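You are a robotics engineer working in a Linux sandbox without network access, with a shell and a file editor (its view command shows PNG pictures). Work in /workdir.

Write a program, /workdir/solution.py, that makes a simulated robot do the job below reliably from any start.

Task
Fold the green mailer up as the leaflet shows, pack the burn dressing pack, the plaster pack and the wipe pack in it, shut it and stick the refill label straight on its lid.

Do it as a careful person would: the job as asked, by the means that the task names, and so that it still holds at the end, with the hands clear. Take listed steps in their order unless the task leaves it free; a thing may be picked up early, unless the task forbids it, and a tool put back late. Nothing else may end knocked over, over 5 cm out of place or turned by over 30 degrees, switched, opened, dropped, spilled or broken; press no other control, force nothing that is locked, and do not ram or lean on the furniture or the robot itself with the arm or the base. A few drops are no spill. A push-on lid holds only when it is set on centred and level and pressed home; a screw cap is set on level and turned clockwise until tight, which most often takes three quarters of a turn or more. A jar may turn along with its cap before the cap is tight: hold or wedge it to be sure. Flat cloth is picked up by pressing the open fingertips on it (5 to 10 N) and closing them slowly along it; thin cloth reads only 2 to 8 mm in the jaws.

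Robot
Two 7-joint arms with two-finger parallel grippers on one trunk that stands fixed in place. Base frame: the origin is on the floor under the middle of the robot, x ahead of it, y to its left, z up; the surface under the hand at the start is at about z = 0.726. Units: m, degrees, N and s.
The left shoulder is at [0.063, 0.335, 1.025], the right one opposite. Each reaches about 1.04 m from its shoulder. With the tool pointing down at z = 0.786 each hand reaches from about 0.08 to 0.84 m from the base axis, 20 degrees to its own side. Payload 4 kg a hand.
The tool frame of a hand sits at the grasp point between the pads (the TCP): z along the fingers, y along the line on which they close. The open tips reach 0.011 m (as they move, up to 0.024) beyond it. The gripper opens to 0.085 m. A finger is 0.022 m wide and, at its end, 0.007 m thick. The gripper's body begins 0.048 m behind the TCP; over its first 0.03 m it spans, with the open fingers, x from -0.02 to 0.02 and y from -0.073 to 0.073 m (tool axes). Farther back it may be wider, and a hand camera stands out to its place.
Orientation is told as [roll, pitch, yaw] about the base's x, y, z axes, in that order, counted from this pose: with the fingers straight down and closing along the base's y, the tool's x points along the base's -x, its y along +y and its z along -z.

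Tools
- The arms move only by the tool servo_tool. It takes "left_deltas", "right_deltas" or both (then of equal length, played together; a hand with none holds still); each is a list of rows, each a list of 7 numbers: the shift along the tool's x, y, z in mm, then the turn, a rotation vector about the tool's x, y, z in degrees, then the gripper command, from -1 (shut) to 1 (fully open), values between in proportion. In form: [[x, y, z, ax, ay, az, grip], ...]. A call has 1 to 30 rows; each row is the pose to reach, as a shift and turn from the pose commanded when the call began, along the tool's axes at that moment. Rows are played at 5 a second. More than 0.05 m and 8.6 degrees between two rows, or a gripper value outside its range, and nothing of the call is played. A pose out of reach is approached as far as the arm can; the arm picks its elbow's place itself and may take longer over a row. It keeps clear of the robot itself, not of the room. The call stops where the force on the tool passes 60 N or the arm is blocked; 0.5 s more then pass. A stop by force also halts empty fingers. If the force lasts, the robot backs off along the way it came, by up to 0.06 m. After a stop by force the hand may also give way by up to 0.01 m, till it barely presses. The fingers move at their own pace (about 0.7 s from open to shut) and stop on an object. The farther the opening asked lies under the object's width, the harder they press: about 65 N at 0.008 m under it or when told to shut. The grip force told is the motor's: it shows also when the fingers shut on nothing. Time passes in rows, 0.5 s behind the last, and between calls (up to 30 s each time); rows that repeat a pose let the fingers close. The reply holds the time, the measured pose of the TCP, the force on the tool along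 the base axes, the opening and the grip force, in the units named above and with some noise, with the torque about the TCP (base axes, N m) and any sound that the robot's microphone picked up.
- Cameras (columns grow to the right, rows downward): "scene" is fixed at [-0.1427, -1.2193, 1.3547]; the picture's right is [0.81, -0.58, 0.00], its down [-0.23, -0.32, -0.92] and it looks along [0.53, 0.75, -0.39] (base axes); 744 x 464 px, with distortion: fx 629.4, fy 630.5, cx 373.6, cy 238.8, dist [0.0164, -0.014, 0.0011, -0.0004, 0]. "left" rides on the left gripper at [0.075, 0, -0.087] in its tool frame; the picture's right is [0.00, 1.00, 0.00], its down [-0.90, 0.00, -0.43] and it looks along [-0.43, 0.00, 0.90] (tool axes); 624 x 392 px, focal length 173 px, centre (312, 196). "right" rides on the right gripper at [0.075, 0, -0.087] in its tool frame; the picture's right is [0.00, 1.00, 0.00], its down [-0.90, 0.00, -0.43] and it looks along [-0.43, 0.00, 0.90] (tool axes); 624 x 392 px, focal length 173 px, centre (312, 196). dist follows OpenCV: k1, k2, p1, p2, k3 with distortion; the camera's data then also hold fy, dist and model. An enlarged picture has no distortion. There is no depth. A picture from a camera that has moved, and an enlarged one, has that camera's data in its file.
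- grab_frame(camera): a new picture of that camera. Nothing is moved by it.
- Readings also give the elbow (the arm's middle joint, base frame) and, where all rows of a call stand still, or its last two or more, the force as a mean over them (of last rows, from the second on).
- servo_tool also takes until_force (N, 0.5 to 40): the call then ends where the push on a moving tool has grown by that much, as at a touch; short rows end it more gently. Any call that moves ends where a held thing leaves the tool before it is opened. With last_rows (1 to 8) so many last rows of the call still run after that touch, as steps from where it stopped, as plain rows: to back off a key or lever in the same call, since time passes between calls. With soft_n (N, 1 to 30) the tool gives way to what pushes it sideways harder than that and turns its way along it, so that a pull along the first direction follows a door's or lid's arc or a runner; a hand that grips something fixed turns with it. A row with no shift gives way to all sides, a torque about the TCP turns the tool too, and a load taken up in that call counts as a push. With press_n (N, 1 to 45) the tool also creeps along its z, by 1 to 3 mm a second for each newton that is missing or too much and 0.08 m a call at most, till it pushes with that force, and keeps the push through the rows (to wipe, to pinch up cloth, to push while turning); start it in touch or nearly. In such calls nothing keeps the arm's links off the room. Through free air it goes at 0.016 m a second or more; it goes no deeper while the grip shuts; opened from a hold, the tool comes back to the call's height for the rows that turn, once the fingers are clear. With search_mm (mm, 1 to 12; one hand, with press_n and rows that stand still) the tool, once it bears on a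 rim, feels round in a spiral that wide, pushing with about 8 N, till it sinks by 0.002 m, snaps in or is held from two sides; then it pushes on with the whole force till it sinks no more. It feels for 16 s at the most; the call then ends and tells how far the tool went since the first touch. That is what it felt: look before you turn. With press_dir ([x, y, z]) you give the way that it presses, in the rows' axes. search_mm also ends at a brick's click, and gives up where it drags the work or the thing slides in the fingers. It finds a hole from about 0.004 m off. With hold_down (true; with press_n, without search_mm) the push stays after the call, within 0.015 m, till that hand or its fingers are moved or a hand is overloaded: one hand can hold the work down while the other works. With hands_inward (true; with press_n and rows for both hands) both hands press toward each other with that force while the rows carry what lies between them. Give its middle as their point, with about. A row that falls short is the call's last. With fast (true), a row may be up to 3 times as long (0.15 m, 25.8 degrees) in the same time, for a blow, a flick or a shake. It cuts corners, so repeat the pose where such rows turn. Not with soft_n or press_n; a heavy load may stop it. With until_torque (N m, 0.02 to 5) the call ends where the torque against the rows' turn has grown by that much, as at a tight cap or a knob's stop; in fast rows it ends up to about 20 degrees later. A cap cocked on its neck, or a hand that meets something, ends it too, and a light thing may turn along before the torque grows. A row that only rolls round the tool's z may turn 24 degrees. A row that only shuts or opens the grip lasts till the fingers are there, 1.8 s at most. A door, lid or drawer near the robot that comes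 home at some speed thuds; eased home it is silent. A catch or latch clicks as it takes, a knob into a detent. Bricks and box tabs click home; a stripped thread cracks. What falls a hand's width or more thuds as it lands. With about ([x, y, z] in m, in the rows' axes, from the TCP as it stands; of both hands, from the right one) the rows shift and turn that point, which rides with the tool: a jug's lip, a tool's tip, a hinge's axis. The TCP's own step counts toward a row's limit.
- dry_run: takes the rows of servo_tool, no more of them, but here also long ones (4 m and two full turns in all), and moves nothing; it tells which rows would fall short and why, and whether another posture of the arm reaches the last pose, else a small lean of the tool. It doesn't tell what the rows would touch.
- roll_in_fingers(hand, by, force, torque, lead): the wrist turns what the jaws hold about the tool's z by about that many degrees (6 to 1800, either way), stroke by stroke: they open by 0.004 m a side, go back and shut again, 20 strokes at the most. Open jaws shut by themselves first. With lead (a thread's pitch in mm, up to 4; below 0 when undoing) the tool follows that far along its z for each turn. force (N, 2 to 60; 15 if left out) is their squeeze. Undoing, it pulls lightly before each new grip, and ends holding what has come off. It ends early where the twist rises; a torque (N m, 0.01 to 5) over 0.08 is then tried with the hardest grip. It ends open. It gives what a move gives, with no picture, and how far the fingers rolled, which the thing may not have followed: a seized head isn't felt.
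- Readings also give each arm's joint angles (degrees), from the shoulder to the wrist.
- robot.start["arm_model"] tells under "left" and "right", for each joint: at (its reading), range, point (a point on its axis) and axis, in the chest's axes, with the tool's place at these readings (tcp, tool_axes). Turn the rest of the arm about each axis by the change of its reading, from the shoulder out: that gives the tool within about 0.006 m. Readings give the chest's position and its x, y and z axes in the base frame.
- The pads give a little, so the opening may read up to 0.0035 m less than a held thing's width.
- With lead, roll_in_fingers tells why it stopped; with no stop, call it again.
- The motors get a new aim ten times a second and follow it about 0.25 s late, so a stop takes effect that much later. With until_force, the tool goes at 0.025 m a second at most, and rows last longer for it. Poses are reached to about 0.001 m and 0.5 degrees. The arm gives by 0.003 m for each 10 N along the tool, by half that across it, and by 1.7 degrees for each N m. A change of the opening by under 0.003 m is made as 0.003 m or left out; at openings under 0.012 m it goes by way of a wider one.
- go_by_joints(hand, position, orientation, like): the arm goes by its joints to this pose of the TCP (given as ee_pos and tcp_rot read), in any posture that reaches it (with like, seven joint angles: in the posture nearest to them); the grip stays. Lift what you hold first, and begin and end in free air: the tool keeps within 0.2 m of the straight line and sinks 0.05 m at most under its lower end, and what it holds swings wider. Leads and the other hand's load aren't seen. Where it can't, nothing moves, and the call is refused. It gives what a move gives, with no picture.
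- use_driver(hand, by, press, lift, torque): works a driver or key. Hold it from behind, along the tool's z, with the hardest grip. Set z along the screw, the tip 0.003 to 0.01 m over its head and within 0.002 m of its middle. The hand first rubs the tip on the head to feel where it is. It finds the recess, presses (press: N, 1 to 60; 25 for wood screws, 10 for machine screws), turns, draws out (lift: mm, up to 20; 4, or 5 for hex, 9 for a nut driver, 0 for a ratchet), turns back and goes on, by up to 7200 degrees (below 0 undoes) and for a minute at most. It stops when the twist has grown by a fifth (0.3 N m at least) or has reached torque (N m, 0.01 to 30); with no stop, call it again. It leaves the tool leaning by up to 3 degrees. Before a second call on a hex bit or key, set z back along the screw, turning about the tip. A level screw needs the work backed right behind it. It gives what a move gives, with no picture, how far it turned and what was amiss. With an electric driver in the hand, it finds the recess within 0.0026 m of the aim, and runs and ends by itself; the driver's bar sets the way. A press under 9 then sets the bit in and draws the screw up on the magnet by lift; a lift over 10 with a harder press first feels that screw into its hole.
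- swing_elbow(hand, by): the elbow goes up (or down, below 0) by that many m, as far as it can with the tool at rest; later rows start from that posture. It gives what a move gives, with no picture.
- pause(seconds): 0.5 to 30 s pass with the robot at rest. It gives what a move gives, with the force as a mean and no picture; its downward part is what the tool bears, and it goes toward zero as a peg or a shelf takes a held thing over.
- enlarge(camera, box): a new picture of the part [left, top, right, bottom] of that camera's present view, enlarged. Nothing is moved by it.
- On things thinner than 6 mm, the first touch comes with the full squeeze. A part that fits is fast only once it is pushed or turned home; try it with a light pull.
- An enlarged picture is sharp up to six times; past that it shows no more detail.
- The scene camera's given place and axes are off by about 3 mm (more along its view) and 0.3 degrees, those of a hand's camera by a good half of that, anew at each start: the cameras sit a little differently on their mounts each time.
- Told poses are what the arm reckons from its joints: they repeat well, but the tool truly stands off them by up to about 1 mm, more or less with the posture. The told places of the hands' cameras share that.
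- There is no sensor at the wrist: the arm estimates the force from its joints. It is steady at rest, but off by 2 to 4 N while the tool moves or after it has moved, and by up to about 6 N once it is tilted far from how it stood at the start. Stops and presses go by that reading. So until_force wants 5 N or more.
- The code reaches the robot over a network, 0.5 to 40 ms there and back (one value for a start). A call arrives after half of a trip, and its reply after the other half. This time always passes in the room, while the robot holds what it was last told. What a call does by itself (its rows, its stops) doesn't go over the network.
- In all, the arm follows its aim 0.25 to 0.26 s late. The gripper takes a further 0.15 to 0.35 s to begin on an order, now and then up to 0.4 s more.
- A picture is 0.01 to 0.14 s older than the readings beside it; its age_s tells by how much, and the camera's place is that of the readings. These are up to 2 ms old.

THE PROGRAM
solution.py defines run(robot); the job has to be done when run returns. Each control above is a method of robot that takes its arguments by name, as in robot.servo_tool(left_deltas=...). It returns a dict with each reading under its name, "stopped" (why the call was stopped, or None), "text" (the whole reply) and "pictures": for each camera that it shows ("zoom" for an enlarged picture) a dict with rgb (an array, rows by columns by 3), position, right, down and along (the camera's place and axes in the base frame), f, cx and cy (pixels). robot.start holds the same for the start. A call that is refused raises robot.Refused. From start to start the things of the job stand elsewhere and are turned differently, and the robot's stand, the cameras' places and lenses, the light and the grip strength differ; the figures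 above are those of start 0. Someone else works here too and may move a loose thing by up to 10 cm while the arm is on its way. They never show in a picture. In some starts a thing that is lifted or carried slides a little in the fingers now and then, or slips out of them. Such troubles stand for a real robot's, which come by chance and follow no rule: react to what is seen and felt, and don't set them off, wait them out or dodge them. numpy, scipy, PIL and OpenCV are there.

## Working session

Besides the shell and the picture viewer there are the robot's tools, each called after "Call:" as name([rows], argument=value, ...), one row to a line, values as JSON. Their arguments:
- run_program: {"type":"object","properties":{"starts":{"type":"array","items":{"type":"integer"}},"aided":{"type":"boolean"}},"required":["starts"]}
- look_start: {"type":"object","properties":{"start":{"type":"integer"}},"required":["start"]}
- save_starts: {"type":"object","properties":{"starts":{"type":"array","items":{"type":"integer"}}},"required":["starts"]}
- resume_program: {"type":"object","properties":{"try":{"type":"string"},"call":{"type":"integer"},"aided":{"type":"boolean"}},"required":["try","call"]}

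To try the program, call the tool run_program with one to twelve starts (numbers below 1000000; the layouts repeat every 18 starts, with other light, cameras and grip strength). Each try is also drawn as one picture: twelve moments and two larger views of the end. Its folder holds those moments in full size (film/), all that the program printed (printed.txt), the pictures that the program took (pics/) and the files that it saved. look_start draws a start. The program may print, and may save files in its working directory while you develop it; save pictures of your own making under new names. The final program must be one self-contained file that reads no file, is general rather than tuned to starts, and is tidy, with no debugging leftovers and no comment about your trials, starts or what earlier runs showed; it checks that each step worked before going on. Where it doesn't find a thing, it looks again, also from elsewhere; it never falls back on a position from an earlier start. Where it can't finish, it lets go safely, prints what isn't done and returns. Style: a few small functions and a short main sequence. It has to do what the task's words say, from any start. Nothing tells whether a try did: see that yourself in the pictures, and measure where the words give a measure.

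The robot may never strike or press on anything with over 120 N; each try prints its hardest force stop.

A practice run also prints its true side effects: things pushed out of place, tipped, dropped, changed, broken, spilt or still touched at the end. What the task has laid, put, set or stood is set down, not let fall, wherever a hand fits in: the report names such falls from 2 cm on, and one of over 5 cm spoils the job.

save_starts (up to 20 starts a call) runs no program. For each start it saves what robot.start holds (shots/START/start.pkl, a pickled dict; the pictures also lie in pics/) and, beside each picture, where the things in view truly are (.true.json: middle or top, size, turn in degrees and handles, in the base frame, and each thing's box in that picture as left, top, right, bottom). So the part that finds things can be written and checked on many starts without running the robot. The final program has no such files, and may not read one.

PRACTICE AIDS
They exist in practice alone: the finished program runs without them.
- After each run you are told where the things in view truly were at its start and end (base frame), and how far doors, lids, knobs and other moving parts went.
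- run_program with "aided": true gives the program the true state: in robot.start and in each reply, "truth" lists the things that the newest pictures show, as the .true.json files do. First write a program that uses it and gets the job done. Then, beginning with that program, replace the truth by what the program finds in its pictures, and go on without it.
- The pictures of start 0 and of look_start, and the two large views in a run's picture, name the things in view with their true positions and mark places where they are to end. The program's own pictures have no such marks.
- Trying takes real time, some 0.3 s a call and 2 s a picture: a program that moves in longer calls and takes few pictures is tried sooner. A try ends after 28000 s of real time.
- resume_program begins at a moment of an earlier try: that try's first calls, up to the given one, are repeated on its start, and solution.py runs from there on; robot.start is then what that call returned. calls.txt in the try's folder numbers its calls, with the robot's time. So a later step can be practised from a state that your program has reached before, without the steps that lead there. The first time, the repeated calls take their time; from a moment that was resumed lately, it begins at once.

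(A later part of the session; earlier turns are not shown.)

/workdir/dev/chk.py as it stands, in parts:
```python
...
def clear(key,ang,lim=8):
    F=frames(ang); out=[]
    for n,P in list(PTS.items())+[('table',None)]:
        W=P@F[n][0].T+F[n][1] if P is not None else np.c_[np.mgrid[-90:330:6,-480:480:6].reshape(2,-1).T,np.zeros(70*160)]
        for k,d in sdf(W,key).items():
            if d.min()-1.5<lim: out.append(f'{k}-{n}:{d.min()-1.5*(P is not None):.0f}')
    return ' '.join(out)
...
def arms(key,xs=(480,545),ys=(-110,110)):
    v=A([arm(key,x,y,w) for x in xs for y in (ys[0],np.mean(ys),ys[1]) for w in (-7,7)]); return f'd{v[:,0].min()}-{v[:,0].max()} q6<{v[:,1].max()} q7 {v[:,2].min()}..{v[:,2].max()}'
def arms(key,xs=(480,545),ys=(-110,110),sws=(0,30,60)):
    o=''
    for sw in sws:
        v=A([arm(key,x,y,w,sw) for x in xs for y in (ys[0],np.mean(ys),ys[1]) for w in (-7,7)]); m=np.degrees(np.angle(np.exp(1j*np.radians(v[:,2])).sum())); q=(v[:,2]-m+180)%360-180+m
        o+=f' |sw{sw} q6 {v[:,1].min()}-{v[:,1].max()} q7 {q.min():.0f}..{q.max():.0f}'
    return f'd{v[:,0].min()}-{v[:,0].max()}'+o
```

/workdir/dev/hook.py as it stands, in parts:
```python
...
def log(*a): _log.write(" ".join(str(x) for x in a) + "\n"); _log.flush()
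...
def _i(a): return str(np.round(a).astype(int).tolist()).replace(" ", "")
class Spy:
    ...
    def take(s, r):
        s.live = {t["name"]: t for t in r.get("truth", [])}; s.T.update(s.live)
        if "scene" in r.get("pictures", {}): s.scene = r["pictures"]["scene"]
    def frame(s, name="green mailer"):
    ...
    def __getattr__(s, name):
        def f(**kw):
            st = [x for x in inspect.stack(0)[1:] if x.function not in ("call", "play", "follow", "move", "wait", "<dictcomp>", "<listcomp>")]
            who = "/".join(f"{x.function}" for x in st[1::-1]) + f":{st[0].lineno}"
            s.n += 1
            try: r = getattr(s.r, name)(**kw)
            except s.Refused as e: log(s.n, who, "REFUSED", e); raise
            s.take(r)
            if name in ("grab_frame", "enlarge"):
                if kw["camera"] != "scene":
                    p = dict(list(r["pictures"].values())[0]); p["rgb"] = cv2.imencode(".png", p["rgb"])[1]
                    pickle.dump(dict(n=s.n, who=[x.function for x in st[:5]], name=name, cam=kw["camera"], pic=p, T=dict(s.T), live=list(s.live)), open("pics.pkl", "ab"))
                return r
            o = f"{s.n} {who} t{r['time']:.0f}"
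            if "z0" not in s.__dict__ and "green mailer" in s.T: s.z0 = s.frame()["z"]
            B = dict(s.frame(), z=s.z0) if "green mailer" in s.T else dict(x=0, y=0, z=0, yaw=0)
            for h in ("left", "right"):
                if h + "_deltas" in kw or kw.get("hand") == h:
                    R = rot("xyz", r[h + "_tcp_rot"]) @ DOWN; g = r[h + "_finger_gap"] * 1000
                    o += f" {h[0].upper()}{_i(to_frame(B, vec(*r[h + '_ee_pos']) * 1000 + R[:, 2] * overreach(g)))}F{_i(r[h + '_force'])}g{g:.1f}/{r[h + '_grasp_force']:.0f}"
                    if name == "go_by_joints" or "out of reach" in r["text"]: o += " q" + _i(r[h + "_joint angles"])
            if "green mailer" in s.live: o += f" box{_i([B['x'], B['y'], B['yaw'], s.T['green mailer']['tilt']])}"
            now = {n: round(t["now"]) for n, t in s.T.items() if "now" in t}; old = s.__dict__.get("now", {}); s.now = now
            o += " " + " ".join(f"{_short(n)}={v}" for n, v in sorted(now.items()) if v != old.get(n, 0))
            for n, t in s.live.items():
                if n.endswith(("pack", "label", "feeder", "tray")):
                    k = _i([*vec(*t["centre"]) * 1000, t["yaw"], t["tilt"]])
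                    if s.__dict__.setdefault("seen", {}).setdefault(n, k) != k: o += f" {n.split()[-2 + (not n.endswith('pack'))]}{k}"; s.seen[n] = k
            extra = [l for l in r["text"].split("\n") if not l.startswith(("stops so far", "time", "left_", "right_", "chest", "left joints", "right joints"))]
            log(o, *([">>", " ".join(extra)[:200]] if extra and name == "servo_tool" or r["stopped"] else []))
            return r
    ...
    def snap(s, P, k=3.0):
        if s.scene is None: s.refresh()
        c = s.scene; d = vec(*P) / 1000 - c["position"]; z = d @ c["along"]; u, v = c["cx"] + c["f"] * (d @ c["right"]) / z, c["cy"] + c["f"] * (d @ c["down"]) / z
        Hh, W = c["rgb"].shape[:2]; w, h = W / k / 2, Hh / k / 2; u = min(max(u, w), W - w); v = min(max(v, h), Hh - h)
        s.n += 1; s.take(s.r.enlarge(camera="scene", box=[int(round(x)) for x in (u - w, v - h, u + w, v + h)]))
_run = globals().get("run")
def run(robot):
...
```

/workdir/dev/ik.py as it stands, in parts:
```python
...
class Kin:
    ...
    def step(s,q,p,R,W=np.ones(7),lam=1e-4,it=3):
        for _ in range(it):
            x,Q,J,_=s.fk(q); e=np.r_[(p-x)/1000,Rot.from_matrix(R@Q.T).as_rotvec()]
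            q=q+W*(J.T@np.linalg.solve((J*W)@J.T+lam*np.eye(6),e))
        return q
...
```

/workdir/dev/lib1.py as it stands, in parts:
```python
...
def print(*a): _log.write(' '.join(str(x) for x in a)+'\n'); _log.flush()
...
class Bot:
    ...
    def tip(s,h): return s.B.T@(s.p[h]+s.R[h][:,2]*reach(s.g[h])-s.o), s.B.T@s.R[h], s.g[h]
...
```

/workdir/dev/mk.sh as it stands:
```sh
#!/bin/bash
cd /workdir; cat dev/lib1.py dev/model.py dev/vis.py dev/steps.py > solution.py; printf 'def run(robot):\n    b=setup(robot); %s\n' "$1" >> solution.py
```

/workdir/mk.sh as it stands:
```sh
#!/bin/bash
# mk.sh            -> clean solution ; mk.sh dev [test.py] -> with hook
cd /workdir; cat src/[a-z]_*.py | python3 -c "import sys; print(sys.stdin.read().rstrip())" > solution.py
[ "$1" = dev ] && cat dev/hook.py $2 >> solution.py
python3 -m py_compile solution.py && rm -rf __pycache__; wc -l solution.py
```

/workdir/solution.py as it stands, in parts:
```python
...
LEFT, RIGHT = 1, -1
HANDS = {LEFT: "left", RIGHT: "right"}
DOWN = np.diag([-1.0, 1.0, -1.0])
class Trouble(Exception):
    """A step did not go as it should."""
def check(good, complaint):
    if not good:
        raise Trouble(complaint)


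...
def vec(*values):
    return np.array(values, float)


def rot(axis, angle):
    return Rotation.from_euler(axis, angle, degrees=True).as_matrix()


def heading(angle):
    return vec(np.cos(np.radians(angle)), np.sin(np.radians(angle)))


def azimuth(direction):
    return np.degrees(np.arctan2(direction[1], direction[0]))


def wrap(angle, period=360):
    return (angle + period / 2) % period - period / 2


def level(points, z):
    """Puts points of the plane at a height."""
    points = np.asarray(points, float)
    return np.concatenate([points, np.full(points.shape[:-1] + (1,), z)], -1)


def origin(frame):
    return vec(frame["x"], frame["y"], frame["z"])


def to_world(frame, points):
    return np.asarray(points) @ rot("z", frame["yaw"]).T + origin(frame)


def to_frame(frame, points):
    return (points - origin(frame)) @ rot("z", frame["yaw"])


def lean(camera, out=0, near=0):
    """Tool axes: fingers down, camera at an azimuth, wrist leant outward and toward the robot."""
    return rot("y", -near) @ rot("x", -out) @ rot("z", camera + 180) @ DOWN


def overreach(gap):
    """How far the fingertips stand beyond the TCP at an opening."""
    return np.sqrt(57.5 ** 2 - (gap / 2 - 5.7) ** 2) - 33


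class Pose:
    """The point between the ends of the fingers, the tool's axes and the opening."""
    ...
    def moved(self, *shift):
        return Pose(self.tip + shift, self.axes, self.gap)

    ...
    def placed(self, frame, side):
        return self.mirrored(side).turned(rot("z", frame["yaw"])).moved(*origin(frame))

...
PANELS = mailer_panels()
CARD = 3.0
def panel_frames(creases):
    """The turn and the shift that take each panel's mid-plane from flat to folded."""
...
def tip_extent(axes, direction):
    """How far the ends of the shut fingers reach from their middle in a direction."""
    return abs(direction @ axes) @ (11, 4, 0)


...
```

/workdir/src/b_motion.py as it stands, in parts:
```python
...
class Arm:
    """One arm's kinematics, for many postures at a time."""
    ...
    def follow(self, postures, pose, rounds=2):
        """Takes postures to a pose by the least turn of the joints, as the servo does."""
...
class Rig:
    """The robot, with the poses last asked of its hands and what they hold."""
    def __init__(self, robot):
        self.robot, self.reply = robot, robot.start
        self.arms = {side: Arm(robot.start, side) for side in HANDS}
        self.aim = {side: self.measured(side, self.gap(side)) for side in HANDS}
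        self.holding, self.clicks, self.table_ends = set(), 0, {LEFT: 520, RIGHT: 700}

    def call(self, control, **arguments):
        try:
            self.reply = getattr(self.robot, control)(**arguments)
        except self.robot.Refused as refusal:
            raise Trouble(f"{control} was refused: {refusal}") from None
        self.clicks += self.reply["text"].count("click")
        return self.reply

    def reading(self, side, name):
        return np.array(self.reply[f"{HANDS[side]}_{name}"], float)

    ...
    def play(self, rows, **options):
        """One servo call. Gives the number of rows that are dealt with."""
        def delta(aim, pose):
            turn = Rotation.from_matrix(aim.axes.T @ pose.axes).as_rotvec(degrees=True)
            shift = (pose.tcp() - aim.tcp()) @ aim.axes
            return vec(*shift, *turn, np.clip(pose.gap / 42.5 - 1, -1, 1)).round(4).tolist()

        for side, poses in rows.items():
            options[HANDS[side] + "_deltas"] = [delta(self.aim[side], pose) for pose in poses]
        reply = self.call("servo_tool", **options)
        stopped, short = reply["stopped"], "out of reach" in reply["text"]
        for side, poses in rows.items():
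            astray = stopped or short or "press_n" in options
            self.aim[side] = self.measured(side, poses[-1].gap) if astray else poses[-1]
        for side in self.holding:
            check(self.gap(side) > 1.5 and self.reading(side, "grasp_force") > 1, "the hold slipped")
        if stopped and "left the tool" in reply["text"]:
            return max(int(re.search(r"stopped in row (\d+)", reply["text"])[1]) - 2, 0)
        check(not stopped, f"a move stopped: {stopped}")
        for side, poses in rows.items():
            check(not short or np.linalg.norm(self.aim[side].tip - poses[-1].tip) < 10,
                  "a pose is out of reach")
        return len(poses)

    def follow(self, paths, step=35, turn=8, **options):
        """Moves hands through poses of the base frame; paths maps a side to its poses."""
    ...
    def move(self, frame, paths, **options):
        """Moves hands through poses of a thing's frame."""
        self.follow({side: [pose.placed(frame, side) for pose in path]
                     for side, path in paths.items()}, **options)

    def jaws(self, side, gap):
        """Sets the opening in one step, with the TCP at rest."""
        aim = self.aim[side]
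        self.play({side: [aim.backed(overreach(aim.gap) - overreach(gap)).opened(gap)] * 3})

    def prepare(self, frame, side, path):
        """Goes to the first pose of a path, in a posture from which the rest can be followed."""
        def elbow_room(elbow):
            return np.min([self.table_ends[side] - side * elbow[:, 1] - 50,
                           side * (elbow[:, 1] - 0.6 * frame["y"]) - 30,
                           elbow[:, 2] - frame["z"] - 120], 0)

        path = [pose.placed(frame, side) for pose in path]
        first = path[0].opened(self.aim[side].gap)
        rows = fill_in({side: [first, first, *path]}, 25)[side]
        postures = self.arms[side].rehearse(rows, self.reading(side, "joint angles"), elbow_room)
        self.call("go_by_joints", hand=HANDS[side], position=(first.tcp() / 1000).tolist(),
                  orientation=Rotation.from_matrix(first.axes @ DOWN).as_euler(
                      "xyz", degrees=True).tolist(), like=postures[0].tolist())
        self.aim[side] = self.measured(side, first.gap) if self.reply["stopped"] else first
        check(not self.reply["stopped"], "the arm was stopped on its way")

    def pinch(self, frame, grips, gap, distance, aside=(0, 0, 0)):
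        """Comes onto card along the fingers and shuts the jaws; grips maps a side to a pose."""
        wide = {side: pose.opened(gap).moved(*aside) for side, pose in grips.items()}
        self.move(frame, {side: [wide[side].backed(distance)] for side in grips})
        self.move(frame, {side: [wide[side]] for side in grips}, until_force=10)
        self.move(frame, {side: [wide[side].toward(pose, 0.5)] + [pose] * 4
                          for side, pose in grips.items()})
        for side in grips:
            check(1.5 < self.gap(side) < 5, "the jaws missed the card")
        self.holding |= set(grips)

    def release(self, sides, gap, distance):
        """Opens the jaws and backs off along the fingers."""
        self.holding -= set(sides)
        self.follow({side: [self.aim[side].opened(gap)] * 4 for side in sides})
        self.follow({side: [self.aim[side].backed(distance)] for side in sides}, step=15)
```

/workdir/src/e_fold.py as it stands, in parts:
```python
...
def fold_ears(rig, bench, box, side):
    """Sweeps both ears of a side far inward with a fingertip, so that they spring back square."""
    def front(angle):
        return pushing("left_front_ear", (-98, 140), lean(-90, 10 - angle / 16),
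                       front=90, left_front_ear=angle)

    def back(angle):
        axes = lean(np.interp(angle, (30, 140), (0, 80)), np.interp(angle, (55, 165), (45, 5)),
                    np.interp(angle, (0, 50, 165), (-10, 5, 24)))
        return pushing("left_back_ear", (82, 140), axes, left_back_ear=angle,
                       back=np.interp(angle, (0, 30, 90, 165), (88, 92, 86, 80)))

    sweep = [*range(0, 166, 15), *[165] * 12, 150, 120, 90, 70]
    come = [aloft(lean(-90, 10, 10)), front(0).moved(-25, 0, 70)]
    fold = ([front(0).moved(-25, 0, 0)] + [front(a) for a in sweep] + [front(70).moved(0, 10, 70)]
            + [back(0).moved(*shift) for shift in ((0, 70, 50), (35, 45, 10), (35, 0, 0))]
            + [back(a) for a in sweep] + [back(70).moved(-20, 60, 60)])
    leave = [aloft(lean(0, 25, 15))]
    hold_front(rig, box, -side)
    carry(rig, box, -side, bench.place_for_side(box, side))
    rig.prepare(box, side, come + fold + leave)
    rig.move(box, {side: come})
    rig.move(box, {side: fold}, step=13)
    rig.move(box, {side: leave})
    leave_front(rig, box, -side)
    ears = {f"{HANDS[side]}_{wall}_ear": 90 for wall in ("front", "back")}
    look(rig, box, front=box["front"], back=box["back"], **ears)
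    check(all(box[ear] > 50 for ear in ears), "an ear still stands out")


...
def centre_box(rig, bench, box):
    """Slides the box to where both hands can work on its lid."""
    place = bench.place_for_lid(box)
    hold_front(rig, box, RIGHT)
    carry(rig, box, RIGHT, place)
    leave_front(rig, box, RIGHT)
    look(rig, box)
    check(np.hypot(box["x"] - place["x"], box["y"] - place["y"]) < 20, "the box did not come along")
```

View /workdir/dev/m.png

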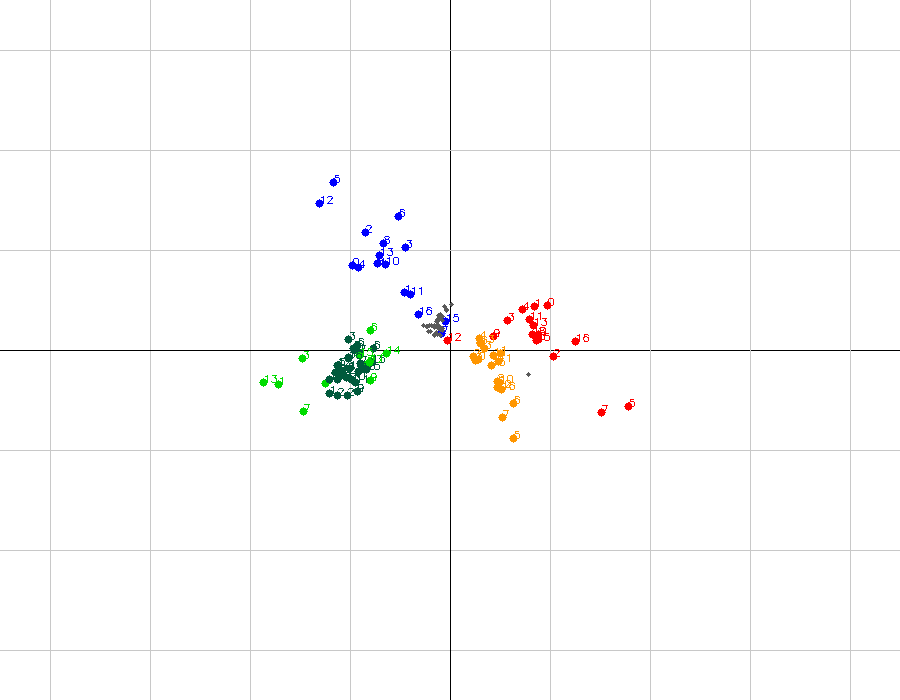

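```bash
cd /workdir && cat > src/c_vision.py <<'E'

# ---------------------------------------------------------------- seeing

CELL = 4.0
GRID = np.stack(np.meshgrid(np.arange(240, 1040, CELL), np.arange(-900, 900, CELL),
                            indexing="ij"), -1)


def cells(points):
    index = ((points[..., :2] - GRID[0, 0]) / CELL).round().astype(int)
    return tuple(np.moveaxis(index.clip(0, np.subtract(GRID.shape[:2], 1)), -1, 0))


def patch(us, vs, count=12):
    """Points spread over a rectangle."""
    return level(np.stack(np.meshgrid(np.linspace(*us, count), np.linspace(*vs, count)), -1), 0)


class View:
    """A hand camera's picture. Its colours are log ratios, counted from those of the table."""

    def __init__(self, picture, table_z, tint=None):
        self.eye, self.focal = vec(*picture["position"]) * 1000, picture["f"]
        self.axes = vec(picture["right"], picture["down"], picture["along"])
        self.centre = vec(picture["cx"], picture["cy"]) - 0.5
        r, g, b = cv2.split(np.log(cv2.GaussianBlur(picture["rgb"].astype("f4"), (0, 0), 0.7) + 3))
        self.colours = np.dstack([r - g, b - g, (r + g + b) / 3])
        self.tint = self.table_tint(table_z) if tint is None else tint
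        self.colours -= self.tint
        red, blue, light = cv2.split(self.colours)
        green = np.clip(8 * np.minimum(-red - 0.2, 0.1 - blue - 0.35 * red), -1, 1)
        green[(light < -1.2) & (green < 0.5) | (light < -2.4)] = 0
        self.scores = {"green": green,
                       "warm": np.where(light > -1.7, np.tanh(5 * (red - 0.12)), -1),
                       "blue": np.where(light > -1.7, np.tanh(6 * (blue - 0.25 * red - 0.3)), -1)}

    def table_tint(self, table_z):
        seen = self.sample(self.colours, patch((460, 840), (-700, 500), 80) + (0, 0, table_z))
        seen = seen[(seen[..., 0] > -0.2) & (seen[..., 2] > 4)]
        check(len(seen), "the table is not in view")
        tint = np.median(seen, 0)
        for _ in range(5):
            apart = np.linalg.norm((seen - tint)[:, :2], axis=1)
            tint = np.median(seen[apart <= np.median(apart)], 0)
        return tint

    def project(self, points):
        seen = (points - self.eye) @ self.axes.T
        return self.centre + self.focal * seen[..., :2] / np.maximum(seen[..., 2:], 10)

    def sample(self, image, points):
        return cv2.remap(image, self.project(points).astype("f4"), None, cv2.INTER_LINEAR,
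                         borderValue=(np.nan,) * 3)

    def cover(self, colour, outlines):
        """How much of a colour the outlines take in, less the other colours that they take in."""
        mask = np.zeros(self.colours.shape[:2], "u1")
        for outline in outlines:
            cv2.fillPoly(mask, [(self.project(outline) * 16).round().astype("i4")], 255,
                         cv2.LINE_AA, 4)
        return float((mask * self.scores[colour]).sum(dtype=float))


def snapshot(rig, side, around=None):
    """A hand camera's view, enlarged on some points if they are given."""
    view = View(rig.call("grab_frame", camera=HANDS[side])["pictures"][HANDS[side]], rig.table_z)
    if around is None:
        return view
    spots, size = view.project(around).reshape(-1, 2), vec(*view.colours.shape[1::-1])
    corners = np.r_[(spots.min(0) - 12).clip(0, size - 60), (spots.max(0) + 12).clip(60, size)]
    reply = rig.call("enlarge", camera=HANDS[side], box=corners.astype(int).tolist())
    return View(reply["pictures"]["zoom"], rig.table_z, view.tint)


def overview(rig, side, y, x=520):
    """Takes a hand high over the table and looks down."""
    rig.approach(side, [Pose((x, y, rig.table_z + 350), lean(0, 0, 15))])
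    rig.jaws(side, 0)
    return snapshot(rig, side)


def mailer_outlines(box):
    frames = panel_frames(box)
    return [to_world(box, level(panel[3], 0) @ frames[name][0].T + frames[name][1])
            for name, panel in PANELS.items()]


def search(views, colour, shape, z, allowed=True):
    """Tries a flat shape all over the table in every turn; gives its best frame and mean score."""
    plan = np.max([np.nan_to_num(view.sample(view.scores[colour], level(GRID, z)), nan=-0.5)
                   for view in views], 0)
    plan, found = np.where(allowed, plan, -1), []
    for yaw in range(-180, 180, 6):
        stamp = np.zeros((161, 161), "f4")
        for outline in shape(dict(x=0, y=0, z=0, yaw=yaw)):
            cv2.fillPoly(stamp, [(outline[:, 1::-1] / CELL + 80).round().astype("i4")], 1)
        match = cv2.filter2D(plan, -1, stamp / stamp.sum(), borderType=cv2.BORDER_CONSTANT)
        found.append((match.max(), *GRID.reshape(-1, 2)[match.argmax()], yaw))
    score, x, y, yaw = max(found)
    return dict(x=x, y=y, z=z, yaw=yaw), score


def fit(views, colour, shape, frame, rounds=5, **steps):
    """Changes a frame's values, by ever smaller steps, till its shape covers a colour best."""
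    def score(trial):
        outlines = shape(trial)
        return sum(view.cover(colour, outlines) for view in views)

    steps, best = {"x": 6, "y": 6, "yaw": 3, **steps}, score(frame)
    for scale in 0.5 ** np.arange(rounds):
        before = None
        while frame != before:
            before = frame
            for name, sign in itertools.product(steps, (scale, -scale)):
                trial = {**frame, name: frame[name] + sign * steps[name]}
                if (value := score(trial)) > best:
                    frame, best = trial, value
    return frame


def look(rig, box, **creases):
    """Measures where the mailer is, and the creases for which a first guess is given."""
    box.update(creases)
    for _ in range(3):
        before = origin(box)
        views = [snapshot(rig, side, np.vstack(mailer_outlines(box))) for side in HANDS]
        box.update(fit(views, "green", mailer_outlines, box, 2))
        box.update(fit(views, "green", mailer_outlines, box, **dict.fromkeys(creases, 8)))
        if np.linalg.norm(origin(box) - before) < 20:
            return
    raise Trouble("the mailer is not to be seen")


def find_printed(views, colour, length, width, z, allowed):
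    """Finds a thing by its coloured band. The frame is the band's, with the white part at -u."""
    def band(frame):
        corners = patch((-width / 2, width / 2), (-length / 2, length / 2), 2)
        return [to_world(frame, corners.reshape(4, 3)[[0, 1, 3, 2]])]

    def colours(frame, us):
        spots = to_world(frame, patch(us, (-0.4 * length, 0.4 * length), 30))
        return np.nan_to_num(views[0].sample(views[0].colours, spots)).reshape(-1, 3).T

    def whiteness(frame):
        light = colours(frame, (-width / 2 - 20, -width / 2 - 4))[2]
        return np.percentile(light, 85) + light.std() / 3

    frame, score = search(views, colour, band, z, allowed)
    if score < 0.2:
        return None
    frame = fit(views, colour, band, frame)
    red, blue, _ = colours(frame, (-width / 3, width / 3)).mean(1)
    frame["hue"] = azimuth((red + 0.05, blue - 0.13))
    return max(frame, {**frame, "yaw": wrap(frame["yaw"] + 180)}, key=whiteness)


def near(frame, us, vs):
    """The cells of the table that lie within these distances of a frame's origin."""
    return (abs(to_frame(frame, level(GRID, 0))[..., :2]) < (us, vs)).all(-1)

E
cat > src/d_slide.py <<'E'

# ---------------------------------------------------------------- the table

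class Bench:
    """The table top as seen from above: its front edge and the room that is left on it."""

    def __init__(self, views, box):
        blank = np.zeros(GRID.shape[:2], "u1")
        for outline in mailer_outlines(box):
            cv2.fillPoly(blank, [np.stack(cells(outline)[::-1], 1).astype("i4")], 1)
        blank = ndimage.binary_dilation(blank, iterations=3)
        red, blue, light = np.moveaxis([view.sample(cv2.GaussianBlur(view.colours, (0, 0), 1),
                                                    level(GRID, box["z"])) for view in views], 3, 0)
        foreign = np.where((light < -1.1) | (red > 0.2), 1, np.clip((blue - red) / 0.16, 0, 1))
        foreign[:, blank] = np.nan
        rise = np.nansum(sum(np.roll(foreign, k, 1) - np.roll(foreign, -k, 1) for k in (1, 3)), 0)
        line = level(np.outer(np.arange(-480, 480, CELL), (0, 1)), 0)
        self.edge = max((dict(x=x, y=0, z=0, yaw=yaw) for x in range(340, 500, 2)
                         for yaw in np.arange(-14, 14, 0.4)),
                        key=lambda edge: rise[cells(to_world(edge, line))].sum())
        taken = (np.fmin.reduce(foreign) > 0.45) & (self.depth(GRID) > 10)
        taken = ndimage.binary_opening(ndimage.binary_fill_holes(taken), np.ones((5, 5)))
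        self.room = ndimage.distance_transform_edt(~taken) * CELL
        bare = GRID[(np.fmin.reduce(foreign) < 0.3) & (abs(self.depth(GRID) - 60) < 40)][:, 1]
        self.ends = {side: np.percentile(side * bare, 98) for side in HANDS}

    def depth(self, points):
        return (points[..., :2] - (self.edge["x"], 0)) @ heading(self.edge["yaw"])

    def clearance(self, frame, points):
        return self.room[cells(to_world(frame, points))].min()

    def best_place(self, places, footprint):
        """The place with room enough for a footprint that is nearest to the robot's middle."""
        return max(places, key=lambda place: min(self.clearance({**place, "z": 0}, footprint), 40)
                   - 0.05 * abs(place["y"]))

    def place_at_edge(self):
        spots = to_world(self.edge, [(130 - OVERHANG, v, 0) for v in range(-300, 300, 4)])
        return self.best_place([dict(x=x, y=y, yaw=self.edge["yaw"]) for x, y, _ in spots],
                               np.vstack([RIM, RIM + (40, 0, 0)]))

    def place_for_side(self, side):
        places = [dict(x=np.clip(63 + np.sqrt(660 ** 2 - (335 + abs(y)) ** 2), 520, 600), y=y, yaw=0)
                  for y in range(-240, 200, 4)]
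        return self.best_place([{**place, "x": place["x"] + max(
            80 - self.depth(vec(place["x"], place["y"])), 0)} for place in places],
            patch((-70, 70), (-70, 320) if side == LEFT else (-225, 225), 40))

    def place_for_lid(self):
        return self.best_place([dict(x=620, y=y, yaw=0) for y in range(-200, 200, 4)],
                               patch((-70, 70), (-110, 130), 20))

    def way(self, box, goal):
        """Frames that take the flat blank to a goal, round whatever else is on the table."""
        def middle(frame):
            return vec(frame["x"], frame["y"]) + 58 * heading(frame["yaw"])

        shift, turn = middle(goal) - middle(box), wrap(goal["yaw"] - box["yaw"])
        count = int(max(abs(turn) / 4, np.linalg.norm(shift) / 10)) + 2
        detours = patch((-120, 120), (-120, 120), 31)[..., :2]
        costs, stages = [], []
        for part in [0] * 5 + [*np.linspace(0, 1, count)] + [1] * 3:
            yaw = box["yaw"] + part * turn
            spots = middle(box) + part * shift + detours - 58 * heading(yaw)
            rim, notches = (spots[..., None, :] + points[:, :2] @ rot("z", yaw)[:2, :2].T
                            for points in (RIM, NOTCHES))
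            cost = (np.maximum(25 - self.room[cells(rim)].min(-1), 0) ** 2
                    + np.maximum(110 - self.depth(spots + 58 * heading(yaw)), 0) ** 2
                    + np.maximum(15 - self.depth(notches).min(-1), 0)
                    + 0.2 * np.linalg.norm(detours, axis=-1))
            costs.append(cost + ndimage.minimum_filter(costs[-1], 3) if costs
                         else 1e9 * abs(detours).sum(-1))
            stages.append((spots, yaw))
        way, index = [], (15, 15)
        for cost, (spots, yaw) in zip(costs[::-1], stages[::-1]):
            steps = abs(detours - detours[index]).max(-1) < (9 if way else 1)
            index = np.unravel_index(np.where(steps, cost, np.inf).argmin(), cost.shape)
            way.insert(0, dict(x=spots[index][0], y=spots[index][1], yaw=yaw))
        return way


OVERHANG = 36
RIM = level(np.vstack([np.linspace(corner, following, 6) for *_, outline in PANELS.values()
                       for corner, following in zip(outline, outline[1:] + outline[:1])]), 0)
NOTCHES = vec(*itertools.product((-61.5, 61.5), (-151.5, 151.5)))


def survey(rig):
    """Finds the flat blank and maps the table."""
    for x in (520, 600, 440):
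        sides = sorted(HANDS, key=lambda side: side * rig.aim[side].tip[1])
        views = [overview(rig, side, 220 * side, x) for side in sides]
        box, score = search(views, "green", mailer_outlines, rig.table_z)
        if score > 0.6:
            box = fit(views, "green", mailer_outlines, box, z=4)
            bench = Bench(views, box)
            rig.table_z, rig.table_ends = box["z"], bench.ends
            return bench, box
    raise Trouble("the flat mailer is not to be seen")


def in_notch(frame, side, notch, slack, height):
    """The pose, in the base frame, of a fingertip in a corner between an ear and a side wall."""
    corner = to_world(frame, (*side * notch, height))
    reach = corner[:2] - (63, 335 * side)
    axes = rot("z", azimuth(reach)) @ lean(-90 * side, 0, max(np.linalg.norm(reach) - 640, 0) / 5.5)
    ways = rot("z", frame["yaw"]).T * vec(*np.sign(side * notch), 1)[:, None]
    return Pose(corner + (tip_extent(axes, ways) + (slack, slack, 0)) @ ways, axes)


def slide_blank(rig, bench, box):
    """Two fingertips in opposite notches slide the blank till its front wall overhangs the edge."""
    def stretch(notch):
        askew = [abs(wrap(azimuth(notch) + frame["yaw"] - 90)) for frame in way]
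        count = np.argmax(vec(*askew, 180) > 72)
        return count, -max(askew[:count + 1])

    def fingers(*stops):
        return {side: [in_notch({**box, **frame}, side, notch, *rest) for frame, *rest in stops]
                for side in HANDS}

    goal = bench.place_at_edge()
    for _ in range(6):
        way = bench.way(box, goal)
        notch = max(NOTCHES, key=stretch)
        way = way[:stretch(notch)[0]]
        slide = [(frame, 1.2, 0.3) for frame in way + way[-1:] * 2]
        leave = [(way[-1], 6, 1), (way[-1], 6, 30), (way[-1], 6, 200)]
        paths = fingers((box, 12, 200), (box, 12, 0), *slide, *leave)
        for side in sorted(HANDS, key=lambda side: -side * paths[side][0].tip[1]):
            rig.approach(side, paths[side], box["y"])
        rig.follow(fingers((box, 12, 120)))
        look(rig, box)
        if np.hypot(box["x"] - way[0]["x"], box["y"] - way[0]["y"]) > 8:
            continue
        rig.follow(fingers((box, 12, 12)))
        rig.table_z = box["z"] = np.mean([rig.feel(side, 25) for side in HANDS])
        rig.follow(fingers((box, 12, 0.3), (box, 1.2, 0.3)), step=5)
        rig.follow(fingers(*slide), step=14)
        rig.follow(fingers(*leave))
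        look(rig, box)
        if (np.hypot(box["x"] - goal["x"], box["y"] - goal["y"]) < 8
                and abs(wrap(box["yaw"] - goal["yaw"])) < 3):
            box["yaw"] = wrap(box["yaw"])
            return
    raise Trouble("the blank does not come to the table's edge")

E
cat > src/f_packs.py <<'E'

# ---------------------------------------------------------------- packing

PACKS = (("warm", 96, 52), ("warm", 88, 50), ("blue", 82, 54))
PACK_HEIGHT, TRAY_FLOOR = 16, 4


def see_pack(view, box, number, allowed):
    """A pack's frame, with u along it and away from the right shoulder, or None."""
    colour, length, width = PACKS[number]
    band = find_printed([view], colour, length, width / 2, box["z"] + TRAY_FLOOR + PACK_HEIGHT,
                        allowed & ~near(box, 75, 110))
    if band:
        x, y, _ = to_world(band, (-width / 4, 0, 0))
        outward = azimuth((x - 63, y + 335))
        return {**band, "x": x, "y": y, "z": box["z"] + TRAY_FLOOR,
                "yaw": outward + wrap(band["yaw"] + 90 - outward, 180)}


def find_pack(rig, bench, box, number):
    """Of two packs in warm colours, the redder is the burn dressing."""
    alike = sum(other[0] == PACKS[number][0] for other in PACKS[number:])
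    for y, x in ((-400, 520), (-280, 600), (-520, 480), (-150, 450)):
        view, allowed, found = overview(rig, RIGHT, y, x), abs(bench.depth(GRID) - 240) < 240, []
        while len(found) < alike and (pack := see_pack(view, box, number, allowed)):
            found.append(pack)
            allowed &= ~near(pack, 60, 36)
        if len(found) == alike:
            return max(found, key=lambda pack: pack["hue"])
    raise Trouble("the pack is not to be seen")


def grip_lightly(rig, side, width):
    """Shuts the jaws a little farther each time, till they just hold a light carton."""
    for gap in np.arange(width - 0.6, width - 5, -0.6):
        rig.jaws(side, gap + 7)
        rig.jaws(side, gap)
        if rig.reading(side, "grasp_force") > 3:
            rig.holding[side] = gap - 5
            return gap
    raise Trouble("the jaws missed the pack")


def put_in(rig, bench, box, number):
    """The right hand stacks a pack in the middle of the box."""
    def at(u, v, h, gap=74):
        return Pose((u, v, h + 7), lean(0, 0, 22), gap)

    pack, floor = find_pack(rig, bench, box, number), CARD + PACK_HEIGHT * number
    bring = [(-45, 190, 84), (-45, 0, 84), (1, 0, 80)]
    for height in (150, 150, 150):
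        path = ([at(0, 0, h).placed(pack, RIGHT) for h in (height, 0, 84)]
                + [at(*spot).placed(box, RIGHT) for spot in (*bring, (1, 0, floor))])
        rig.approach(RIGHT, path, pack["y"])
        rig.move(pack, {RIGHT: [at(0, 0, 70)]})
        before, pack = pack, see_pack(snapshot(rig, RIGHT), box, number, near(pack, 70, 45))
        check(pack, "the pack is no longer there")
        if np.linalg.norm(origin(pack) - origin(before)) < 12:
            break
    rig.move(pack, {RIGHT: [at(0, 0, 25)]})
    rig.move(pack, {RIGHT: [at(0, 0, 0)]}, until_force=8)
    gap = grip_lightly(rig, RIGHT, PACKS[number][2])
    rig.move(pack, {RIGHT: [at(0, 0, 84, gap)]}, step=15)
    rig.move(box, {RIGHT: [at(*spot, gap) for spot in bring]}, step=25)
    rig.move(box, {RIGHT: [at(1, 0, floor + 6, gap)]}, until_force=8)
    rig.move(box, {RIGHT: [at(1, 0, floor - 2, gap)]}, step=4)
    rig.holding.clear()
    rig.jaws(RIGHT, gap + 14)
    rig.move(box, {RIGHT: [at(*spot, gap + 14) for spot in ((1, 0, 90), (-30, 0, 130))]}, step=20)
    colour, length, width = PACKS[number]
    inside = find_printed([snapshot(rig, RIGHT)], colour, length, width / 2,
                          box["z"] + floor + PACK_HEIGHT, near(box, 65, 95))
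    rig.move(box, {RIGHT: [at(-45, 230, 200, gap + 14)]})
    check(inside, "the pack is not in the box")

E
cat > src/h_label.py <<'E'

# ---------------------------------------------------------------- the label

FEEDER_HEIGHT, LID_HEIGHT = 75, 73
LABEL_SPOT = (0, -20)


def see_label(view, z, allowed):
    """The label's frame, with u toward its green heading, or None."""
    band = find_printed([view], "green", 102, 24, z, allowed)
    if band:
        x, y, _ = to_world(band, (-34, 0, 0))
        return {**band, "x": x, "y": y}


def find_label(rig, bench, box):
    z = box["z"] + FEEDER_HEIGHT
    allowed = ~near(box, 90, 130) & (abs(bench.depth(GRID) - 200) < 220)
    for y, x in ((330, 520), (250, 600), (420, 480)):
        label = see_label(overview(rig, LEFT, y, x), z, allowed)
        if label:
            rig.follow({LEFT: [Pose(origin(label) + (-10, 0, 110), lean(0, 0, 15))]})
            label = see_label(snapshot(rig, LEFT), z, near(label, 70, 75))
            rig.follow({LEFT: [rig.aim[LEFT].moved(0, 0, 200)]})
        if label:
            return label
    raise Trouble("the label is not to be seen")

E
cat > src/z_main.py <<'E'

# ---------------------------------------------------------------- the job

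def side_steps(side):
    hand = HANDS[side]
    return [(f"fold the {hand} ears in", fold_ears, side),
            (f"raise the {hand} wall", raise_side, side),
            (f"roll the {hand} wall in", roll_side, side)]


STEPS = [("slide the blank to the table's edge", slide_blank),
         ("fold the front wall", fold_front), ("fold the back wall", fold_back),
         *side_steps(RIGHT), *side_steps(LEFT), ("set the box straight", centre_box),
         ("pack the burn dressing pack", put_in, 0), ("pack the plaster pack", put_in, 1),
         ("pack the wipe pack", put_in, 2), ("fold the lid's wings", fold_wings),
         ("shut the lid", shut_lid)]


def run(robot):
    rig = Rig(robot)
    bench, box = survey(rig)
    for _, step, *arguments in STEPS:
        step(rig, bench, box, *arguments)
E
python3 - <<'E'
import re
s=open('/workdir/src/b_motion.py').read()
s=s.replace('''        self.holding, self.clicks, self.table_ends = set(), 0, {LEFT: 520, RIGHT: 700}
''','''        self.holding, self.clicks = {}, 0
        self.table_z, self.table_ends = 726, {LEFT: 550, RIGHT: 550}
''')
s=s.replace('''        for side in self.holding:
            check(self.gap(side) > 1.5 and self.reading(side, "grasp_force") > 1, "the hold slipped")
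''','''        for side, least in self.holding.items():
            check(self.gap(side) > least and self.reading(side, "grasp_force") > 1,
                  "the hold slipped")
''')
s=s.replace('''    def prepare(self, frame, side, path):
        """Goes to''','''    def feel(self, side, depth):
        """Lowers shut fingers till they touch, and gives the height of what they touched."""
        try:
            self.follow({side: [self.aim[side].moved(0, 0, -depth)]}, step=2, until_force=7)
        except Trouble:
            touch = self.aim[side]
            return touch.tip[2] - tip_extent(touch.axes, vec(0, 0, 1))
        raise Trouble("the fingers touched nothing")

    def prepare(self, frame, side, path):
        self.approach(side, [pose.placed(frame, side) for pose in path], frame["y"])

    def approach(self, side, path, work_y=0):
        """Goes to''')
s=s.replace('''0.6 * frame["y"])''','''0.6 * work_y)''').replace('''elbow[:, 2] - frame["z"] - 120''','''elbow[:, 2] - self.table_z - 120''')
s=s.replace('''        path = [pose.placed(frame, side) for pose in path]
        first =''','''        first =''')
s=s.replace("self.holding |= set(grips)","self.holding.update(dict.fromkeys(grips, 1.5))").replace("self.holding -= set(sides)","for side in sides:\n            self.holding.pop(side, None)")
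open('/workdir/src/b_motion.py','w').write(s)
s=open('/workdir/src/e_fold.py').read()
s="\n"+s.replace("place_for_side(box, side)","place_for_side(side)").replace("place_for_lid(box)","place_for_lid()")
open('/workdir/src/e_fold.py','w').write(s)
s=open('/workdir/dev/hook.py').read()
s=s.replace('''_run = globals''','''_look = look
TN = dict(front="front wall", back="back wall", lid="lid", tuck="tuck flap", **{f"{h}_{a}": f"{h} {b}" for h in ("left", "right") for a, b in (("front_ear", "front ear"), ("back_ear", "back ear"), ("outer", "outer wall"), ("top", "wall top"), ("inner", "inner wall"), ("wing", "lid wing"))})
def truebox(): return dict(spy.frame(), z=spy.frame()["z"] - .5, **{k: spy.T.get("green mailer " + n, {}).get("now", 0) for k, n in TN.items()})
def look(rig, box, **creases):
    t0 = time.process_time(); _look(rig, box, **creases)
    if not spy.T: return log("  LOOK", _i([box["x"], box["y"], box["yaw"]]), " ".join(f"{k}={box[k]:.0f}" for k in creases))
    t = truebox()
    log("  LOOK err", np.round([wrap(box[k] - t[k]) for k in ("x", "y", "z", "yaw")], 1).tolist(), " ".join(f"{k}={box[k]:.0f}/{t[k]:.0f}" for k in creases), f"{time.process_time() - t0:.0f}s")
def _wrap(name, step):
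    def f(rig, bench, box, *a):
        log("==", name, "after call", spy.n); pickle.dump((name, spy.n, bench.__dict__, dict(box), rig.table_z), open("state.pkl", "ab")); return step(rig, bench, box, *a)
    return f
STEPS = [(n, _wrap(n, f), *a) for n, f, *a in STEPS]
_run = globals''')
open('/workdir/dev/hook.py','w').write(s)
E
cat > dev/fake.py <<'E'
"""offline kinematic fake robot"""
import sys,os,pickle,json,glob
src=open('/workdir/solution.py').read().split('# ======== DEV HOOK')[0]; exec(compile(src,'solution.py','exec'))
import inspect
def truth(i):
    T={}
    for f in glob.glob(f'/workdir/shots/{i}/pics/*.true.json'):
        for t in json.load(open(f))['things']: T[t['name']]=t
    return T
class Fake:
    class Refused(Exception): pass
    def __init__(s,i):
        s.start=pickle.load(open(f'/workdir/shots/{i}/start.pkl','rb')); s.r=dict(s.start,text='',stopped=None); s.arms={HANDS[k]:Arm(s.start,k) for k in HANDS}; s.worst={}; s.step=''
    def set(s,h,p,R,g):
        pose=Pose(p+R[:,2]*overreach(0),R,0); q,el,miss=s.arms[h].follow(vec(s.r[h+'_joint angles']),pose,3); q=q[0]; L=s.arms[h].limits
        sp=np.minimum(q-L[:,0],L[:,1]-q); w=p-R[:,2]*285-(63,335*s.arms[h].side,1025)
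        m=sp.min() if miss[0]<3 else -miss[0]; k=(s.step,h[0])
        if m<s.worst.get(k,(99,))[0]:
            ln=[x.lineno for x in inspect.stack(0) if x.filename=='solution.py' and x.function not in('call','play','follow','move','prepare','approach','pinch','release')][0]
            s.worst[k]=(round(m),f'q{sp.argmin()+1}',f'w{np.linalg.norm(w):.0f}',f'l{ln}')
        s.r.update({h+'_joint angles':q.clip(*L.T).tolist(),h+'_ee_pos':p/1000,h+'_tcp_rot':Rotation.from_matrix(R@DOWN).as_euler('xyz',degrees=True),h+'_finger_gap':max(g,3)/1000,h+'_grasp_force':5})
    def servo_tool(s,**kw):
        for h in('left','right'):
            p,R=vec(*s.r[h+'_ee_pos'])*1000,rot('xyz',s.r[h+'_tcp_rot'])@DOWN; last=np.zeros(7)
            assert len(kw.get(h+'_deltas',[]))<=30
            for d in kw.get(h+'_deltas',[]):
                d=vec(*d); assert np.linalg.norm((d-last)[:3])<50,'row too long'; last=d
                s.set(h,p+R@d[:3],R@Rotation.from_rotvec(d[3:6],degrees=True).as_matrix(),(d[6]+1)*42.5)
        return dict(s.r,text='click')
    def go_by_joints(s,hand,position,orientation,like):
        s.r[hand+'_joint angles']=like; s.set(hand,vec(*position)*1000,rot('xyz',orientation)@DOWN,s.r[hand+'_finger_gap']*1000); return dict(s.r)
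    def pause(s,seconds): return dict(s.r)
    def grab_frame(s,camera): return dict(s.r)
def look(rig,box,**c):
    box.update(c); f=inspect.stack(0)[1]
    if f.function=='slide_blank' and rig.aim[LEFT].tip[2]>box['z']+150: box.update(f.frame.f_locals['way'][-1])
Rig.feel=lambda s,side,d:s.table_z
def find_pack(rig,bench,box,n): return see_pack(None,box,n,None)
def see_pack(view,box,n,allowed):
    t=T[('burn dressing pack','plaster pack','wipe pack')[n]]; x,y=vec(*t['centre'][:2])*1000; o=azimuth((x-63,y+335))
    return dict(x=x,y=y,z=box['z']+4,yaw=o+wrap(t['yaw']-o,180))
def find_label(rig,bench,box):
    t=T['refill label']; return dict(x=t['centre'][0]*1000,y=t['centre'][1]*1000,z=box['z']+75,yaw=t['yaw']+90)
def find_printed(*a): return True
if __name__=='__main__':
  for i in map(int,sys.argv[1:]):
    r=Fake(i); T=truth(i); rig=Rig(r); bench,box=survey(rig); pl=[]
    for name,step,*a in STEPS:
        r.step=step.__name__+''.join(map(str,a)); step(rig,bench,box,*a); p=(round(box['x']),round(box['y']))
        if p not in pl: pl.append(p)
    print(i,pl,{k:round(v) for k,v in bench.ends.items()},' '.join(f"{k[0]}/{k[1]}:{','.join(map(str,v))}" for k,v in r.worst.items() if v[0]<4),flush=True)
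E
./mk.sh dev; time python3 dev/fake.py 12
```

```text
1141 solution.py
12 [(530, 1), (560, 1), (600, 0), (600, -28), (620, 0)] {1: 676, -1: 528} 
real	0m5.587s
user	0m5.458s
sys	0m0.212s
```

```bash
cd /workdir; (python3 dev/fake.py 0 1 2 3 4 5 6 7 8 > /tmp/a.txt 2>&1 & python3 dev/fake.py 9 10 11 13 14 15 16 17 > /tmp/b.txt 2>&1; wait); cat /tmp/a.txt /tmp/b.txt
```

```text
0 [(501, -129), (531, -129), (537, -124), (520, -216), (620, -28)] {1: 476, -1: 712} fold_back/r:1,q6,w653,l739 raise_side1/l:-3,q6,w359,l813 fold_wings/r:1,q4,w278,l973
1 [(521, 7), (551, 7), (600, 0), (600, -36), (620, 0)] {1: 636, -1: 536} 
2 [(520, -80), (550, -80), (583, -72), (520, -168), (620, 0)] {1: 504, -1: 692} raise_side1/l:-2,q6,w359,l813
3 [(499, -27), (529, -27), (600, -20), (545, -116), (620, 0)] {1: 564, -1: 632} 
4 [(502, -121), (532, -121), (537, -124), (520, -216), (620, -28)] {1: 504, -1: 680} fold_back/r:2,q6,w650,l739 fold_wings/r:1,q4,w277,l973
5 [(506, -19), (536, -19), (600, 0), (563, -96), (620, 0)] {1: 584, -1: 624} fold_back/r:0,q6,w699,l739
6 [(506, -2), (536, -2), (600, 0), (598, -52), (620, 0)] {1: 596, -1: 600} 
7 [(500, 2), (530, 2), (600, 0), (600, -36), (620, 0)] {1: 636, -1: 572} fold_back/r:3,q6,w678,l739
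8 [(519, 98), (549, 98), (600, 0), (600, -24), (620, 0)] {1: 624, -1: 576} fold_wings/l:3,q6,w581,l967
9 [(496, -44), (526, -44), (600, -28), (537, -124), (620, 0)] {1: 547, -1: 672} fold_wings/l:3,q6,w582,l967 fold_wings/r:3,q6,w559,l973
10 [(509, -57), (539, -57), (586, -68), (520, -164), (620, 0)] {1: 536, -1: 664} raise_side1/l:-1,q6,w359,l813
11 [(514, 0), (544, 0), (600, 0), (570, -88), (620, 0)] {1: 588, -1: 620} 
13 [(501, 81), (531, 81), (583, 72), (600, -8), (620, 0)] {1: 680, -1: 520} shut_lid/r:3,q6,w575,l1005
14 [(489, 182), (519, 182), (576, 80), (600, 0), (620, 0)] {1: 756, -1: 452} put_in2/r:-18,q4,w745,l931 shut_lid/r:-3,q6,w575,l1005
15 [(500, -1), (530, -1), (600, 0), (598, -52), (620, 0)] {1: 644, -1: 568} 
16 [(480, -8), (510, -8), (600, -12), (556, -104), (620, 0)] {1: 544, -1: 644} 
17 [(492, -41), (522, -41), (600, -24), (541, -120), (620, 0)] {1: 552, -1: 652} 
```

Call:
run_program(starts=[12], aided=true)

```text
start 12: the program ran to its end; ended at 11 s after 3 calls; force stops 0; side effects: none; picture: runs/044_start12/film.png
truly, at the start (base frame, m): green mailer middle [0.617, 0.078, 0.726], turned -88.0 degrees; burn dressing pack middle [0.692, -0.373, 0.737], turned 144.0 degrees; green mailer inside top [0.621, 0.078, 0.728], turned -88.0 degrees; plaster pack middle [0.741, -0.306, 0.737], turned 142.0 degrees; wipe pack middle [0.642, -0.442, 0.737], turned 146.0 degrees; refill label middle [0.638, 0.397, 0.8], turned -102.0 degrees; green mailer right inner wall middle [0.624, -0.13, 0.726], turned to 0.0 degrees (shut 90.0, open 0.0); green mailer right front ear middle [0.527, -0.047, 0.726], turned to -0.0 degrees (shut 90.0, open 0.0); green mailer right wall top middle [0.623, -0.092, 0.726], turned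 to 0.0 degrees (shut 90.0, open 0.0); green mailer left front ear middle [0.519, 0.198, 0.726], turned to -0.0 degrees (shut 90.0, open 0.0); green mailer front wall middle [0.522, 0.075, 0.726], turned to 0.0 degrees (shut 90.0, open 0.0); green mailer right outer wall middle [0.621, -0.055, 0.726], turned to 0.0 degrees (shut 90.0, open 0.0); refill tray middle [0.692, -0.373, 0.732], turned 144.0 degrees; green mailer left outer wall middle [0.613, 0.211, 0.726], turned to 0.0 degrees (shut 90.0, open 0.0); green mailer left wall top middle [0.612, 0.249, 0.726], turned to 0.0 degrees (shut 90.0, open 0.0); green mailer left inner wall middle [0.611, 0.286, 0.726], turned to 0.0 degrees (shut 90.0, open 0.0)
truly, at the end (base frame, m): green mailer middle [0.617, 0.078, 0.726], turned -88.0 degrees; burn dressing pack middle [0.692, -0.373, 0.737], turned 144.0 degrees; green mailer inside top [0.621, 0.078, 0.728], turned -88.0 degrees; plaster pack middle [0.741, -0.306, 0.737], turned 142.0 degrees; wipe pack middle [0.642, -0.442, 0.737], turned 146.0 degrees; refill label middle [0.638, 0.397, 0.8], turned -102.0 degrees; green mailer right inner wall middle [0.624, -0.13, 0.726], turned to 0.0 degrees (shut 90.0, open 0.0); green mailer right front ear middle [0.527, -0.047, 0.726], turned to -0.0 degrees (shut 90.0, open 0.0); green mailer right wall top middle [0.623, -0.092, 0.726], turned to 0.0 degrees (shut 90.0, open 0.0); green mailer right outer wall middle [0.621, -0.055, 0.726], turned to 0.0 degrees (shut 90.0, open 0.0); green mailer left front ear middle [0.519, 0.198, 0.726], turned to -0.0 degrees (shut 90.0, open 0.0); refill tray middle [0.692, -0.373, 0.732], turned 144.0 degrees; green mailer left outer wall middle [0.613, 0.211, 0.726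], turned to 0.0 degrees (shut 90.0, open 0.0); green mailer left wall top middle [0.612, 0.249, 0.726], turned to 0.0 degrees (shut 90.0, open 0.0); green mailer left inner wall middle [0.611, 0.286, 0.726], turned to 0.0 degrees (shut 90.0, open 0.0); green mailer front wall middle [0.522, 0.075, 0.726], turned to 0.0 degrees (shut 90.0, open 0.0)
truly, parts that move: green mailer right inner wall turns from 90 (shut) to 0 (open) degrees: 0 at the start, 0 to 0 on the way, 0 at the end; green mailer right front ear turns from 90 (shut) to 0 (open) degrees: -0 at the start, -0 to -0 on the way, -0 at the end; green mailer right wall top turns from 90 (shut) to 0 (open) degrees: 0 at the start, 0 to 0 on the way, 0 at the end; green mailer left front ear turns from 90 (shut) to 0 (open) degrees: -0 at the start, -0 to -0 on the way, -0 at the end; green mailer front wall turns from 90 (shut) to 0 (open) degrees: 0 at the start, 0 to 0 on the way, 0 at the end; green mailer right outer wall turns from 90 (shut) to 0 (open) degrees: 0 at the start, 0 to 0 on the way, 0 at the end; green mailer left outer wall turns from 90 (shut) to 0 (open) degrees: 0 at the start, 0 to 0 on the way, 0 at the end; green mailer left wall top turns from 90 (shut) to 0 (open) degrees: 0 at the start, 0 to 0 on the way, 0 at the end
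EXC KeyError: 'right_joint angles'
```

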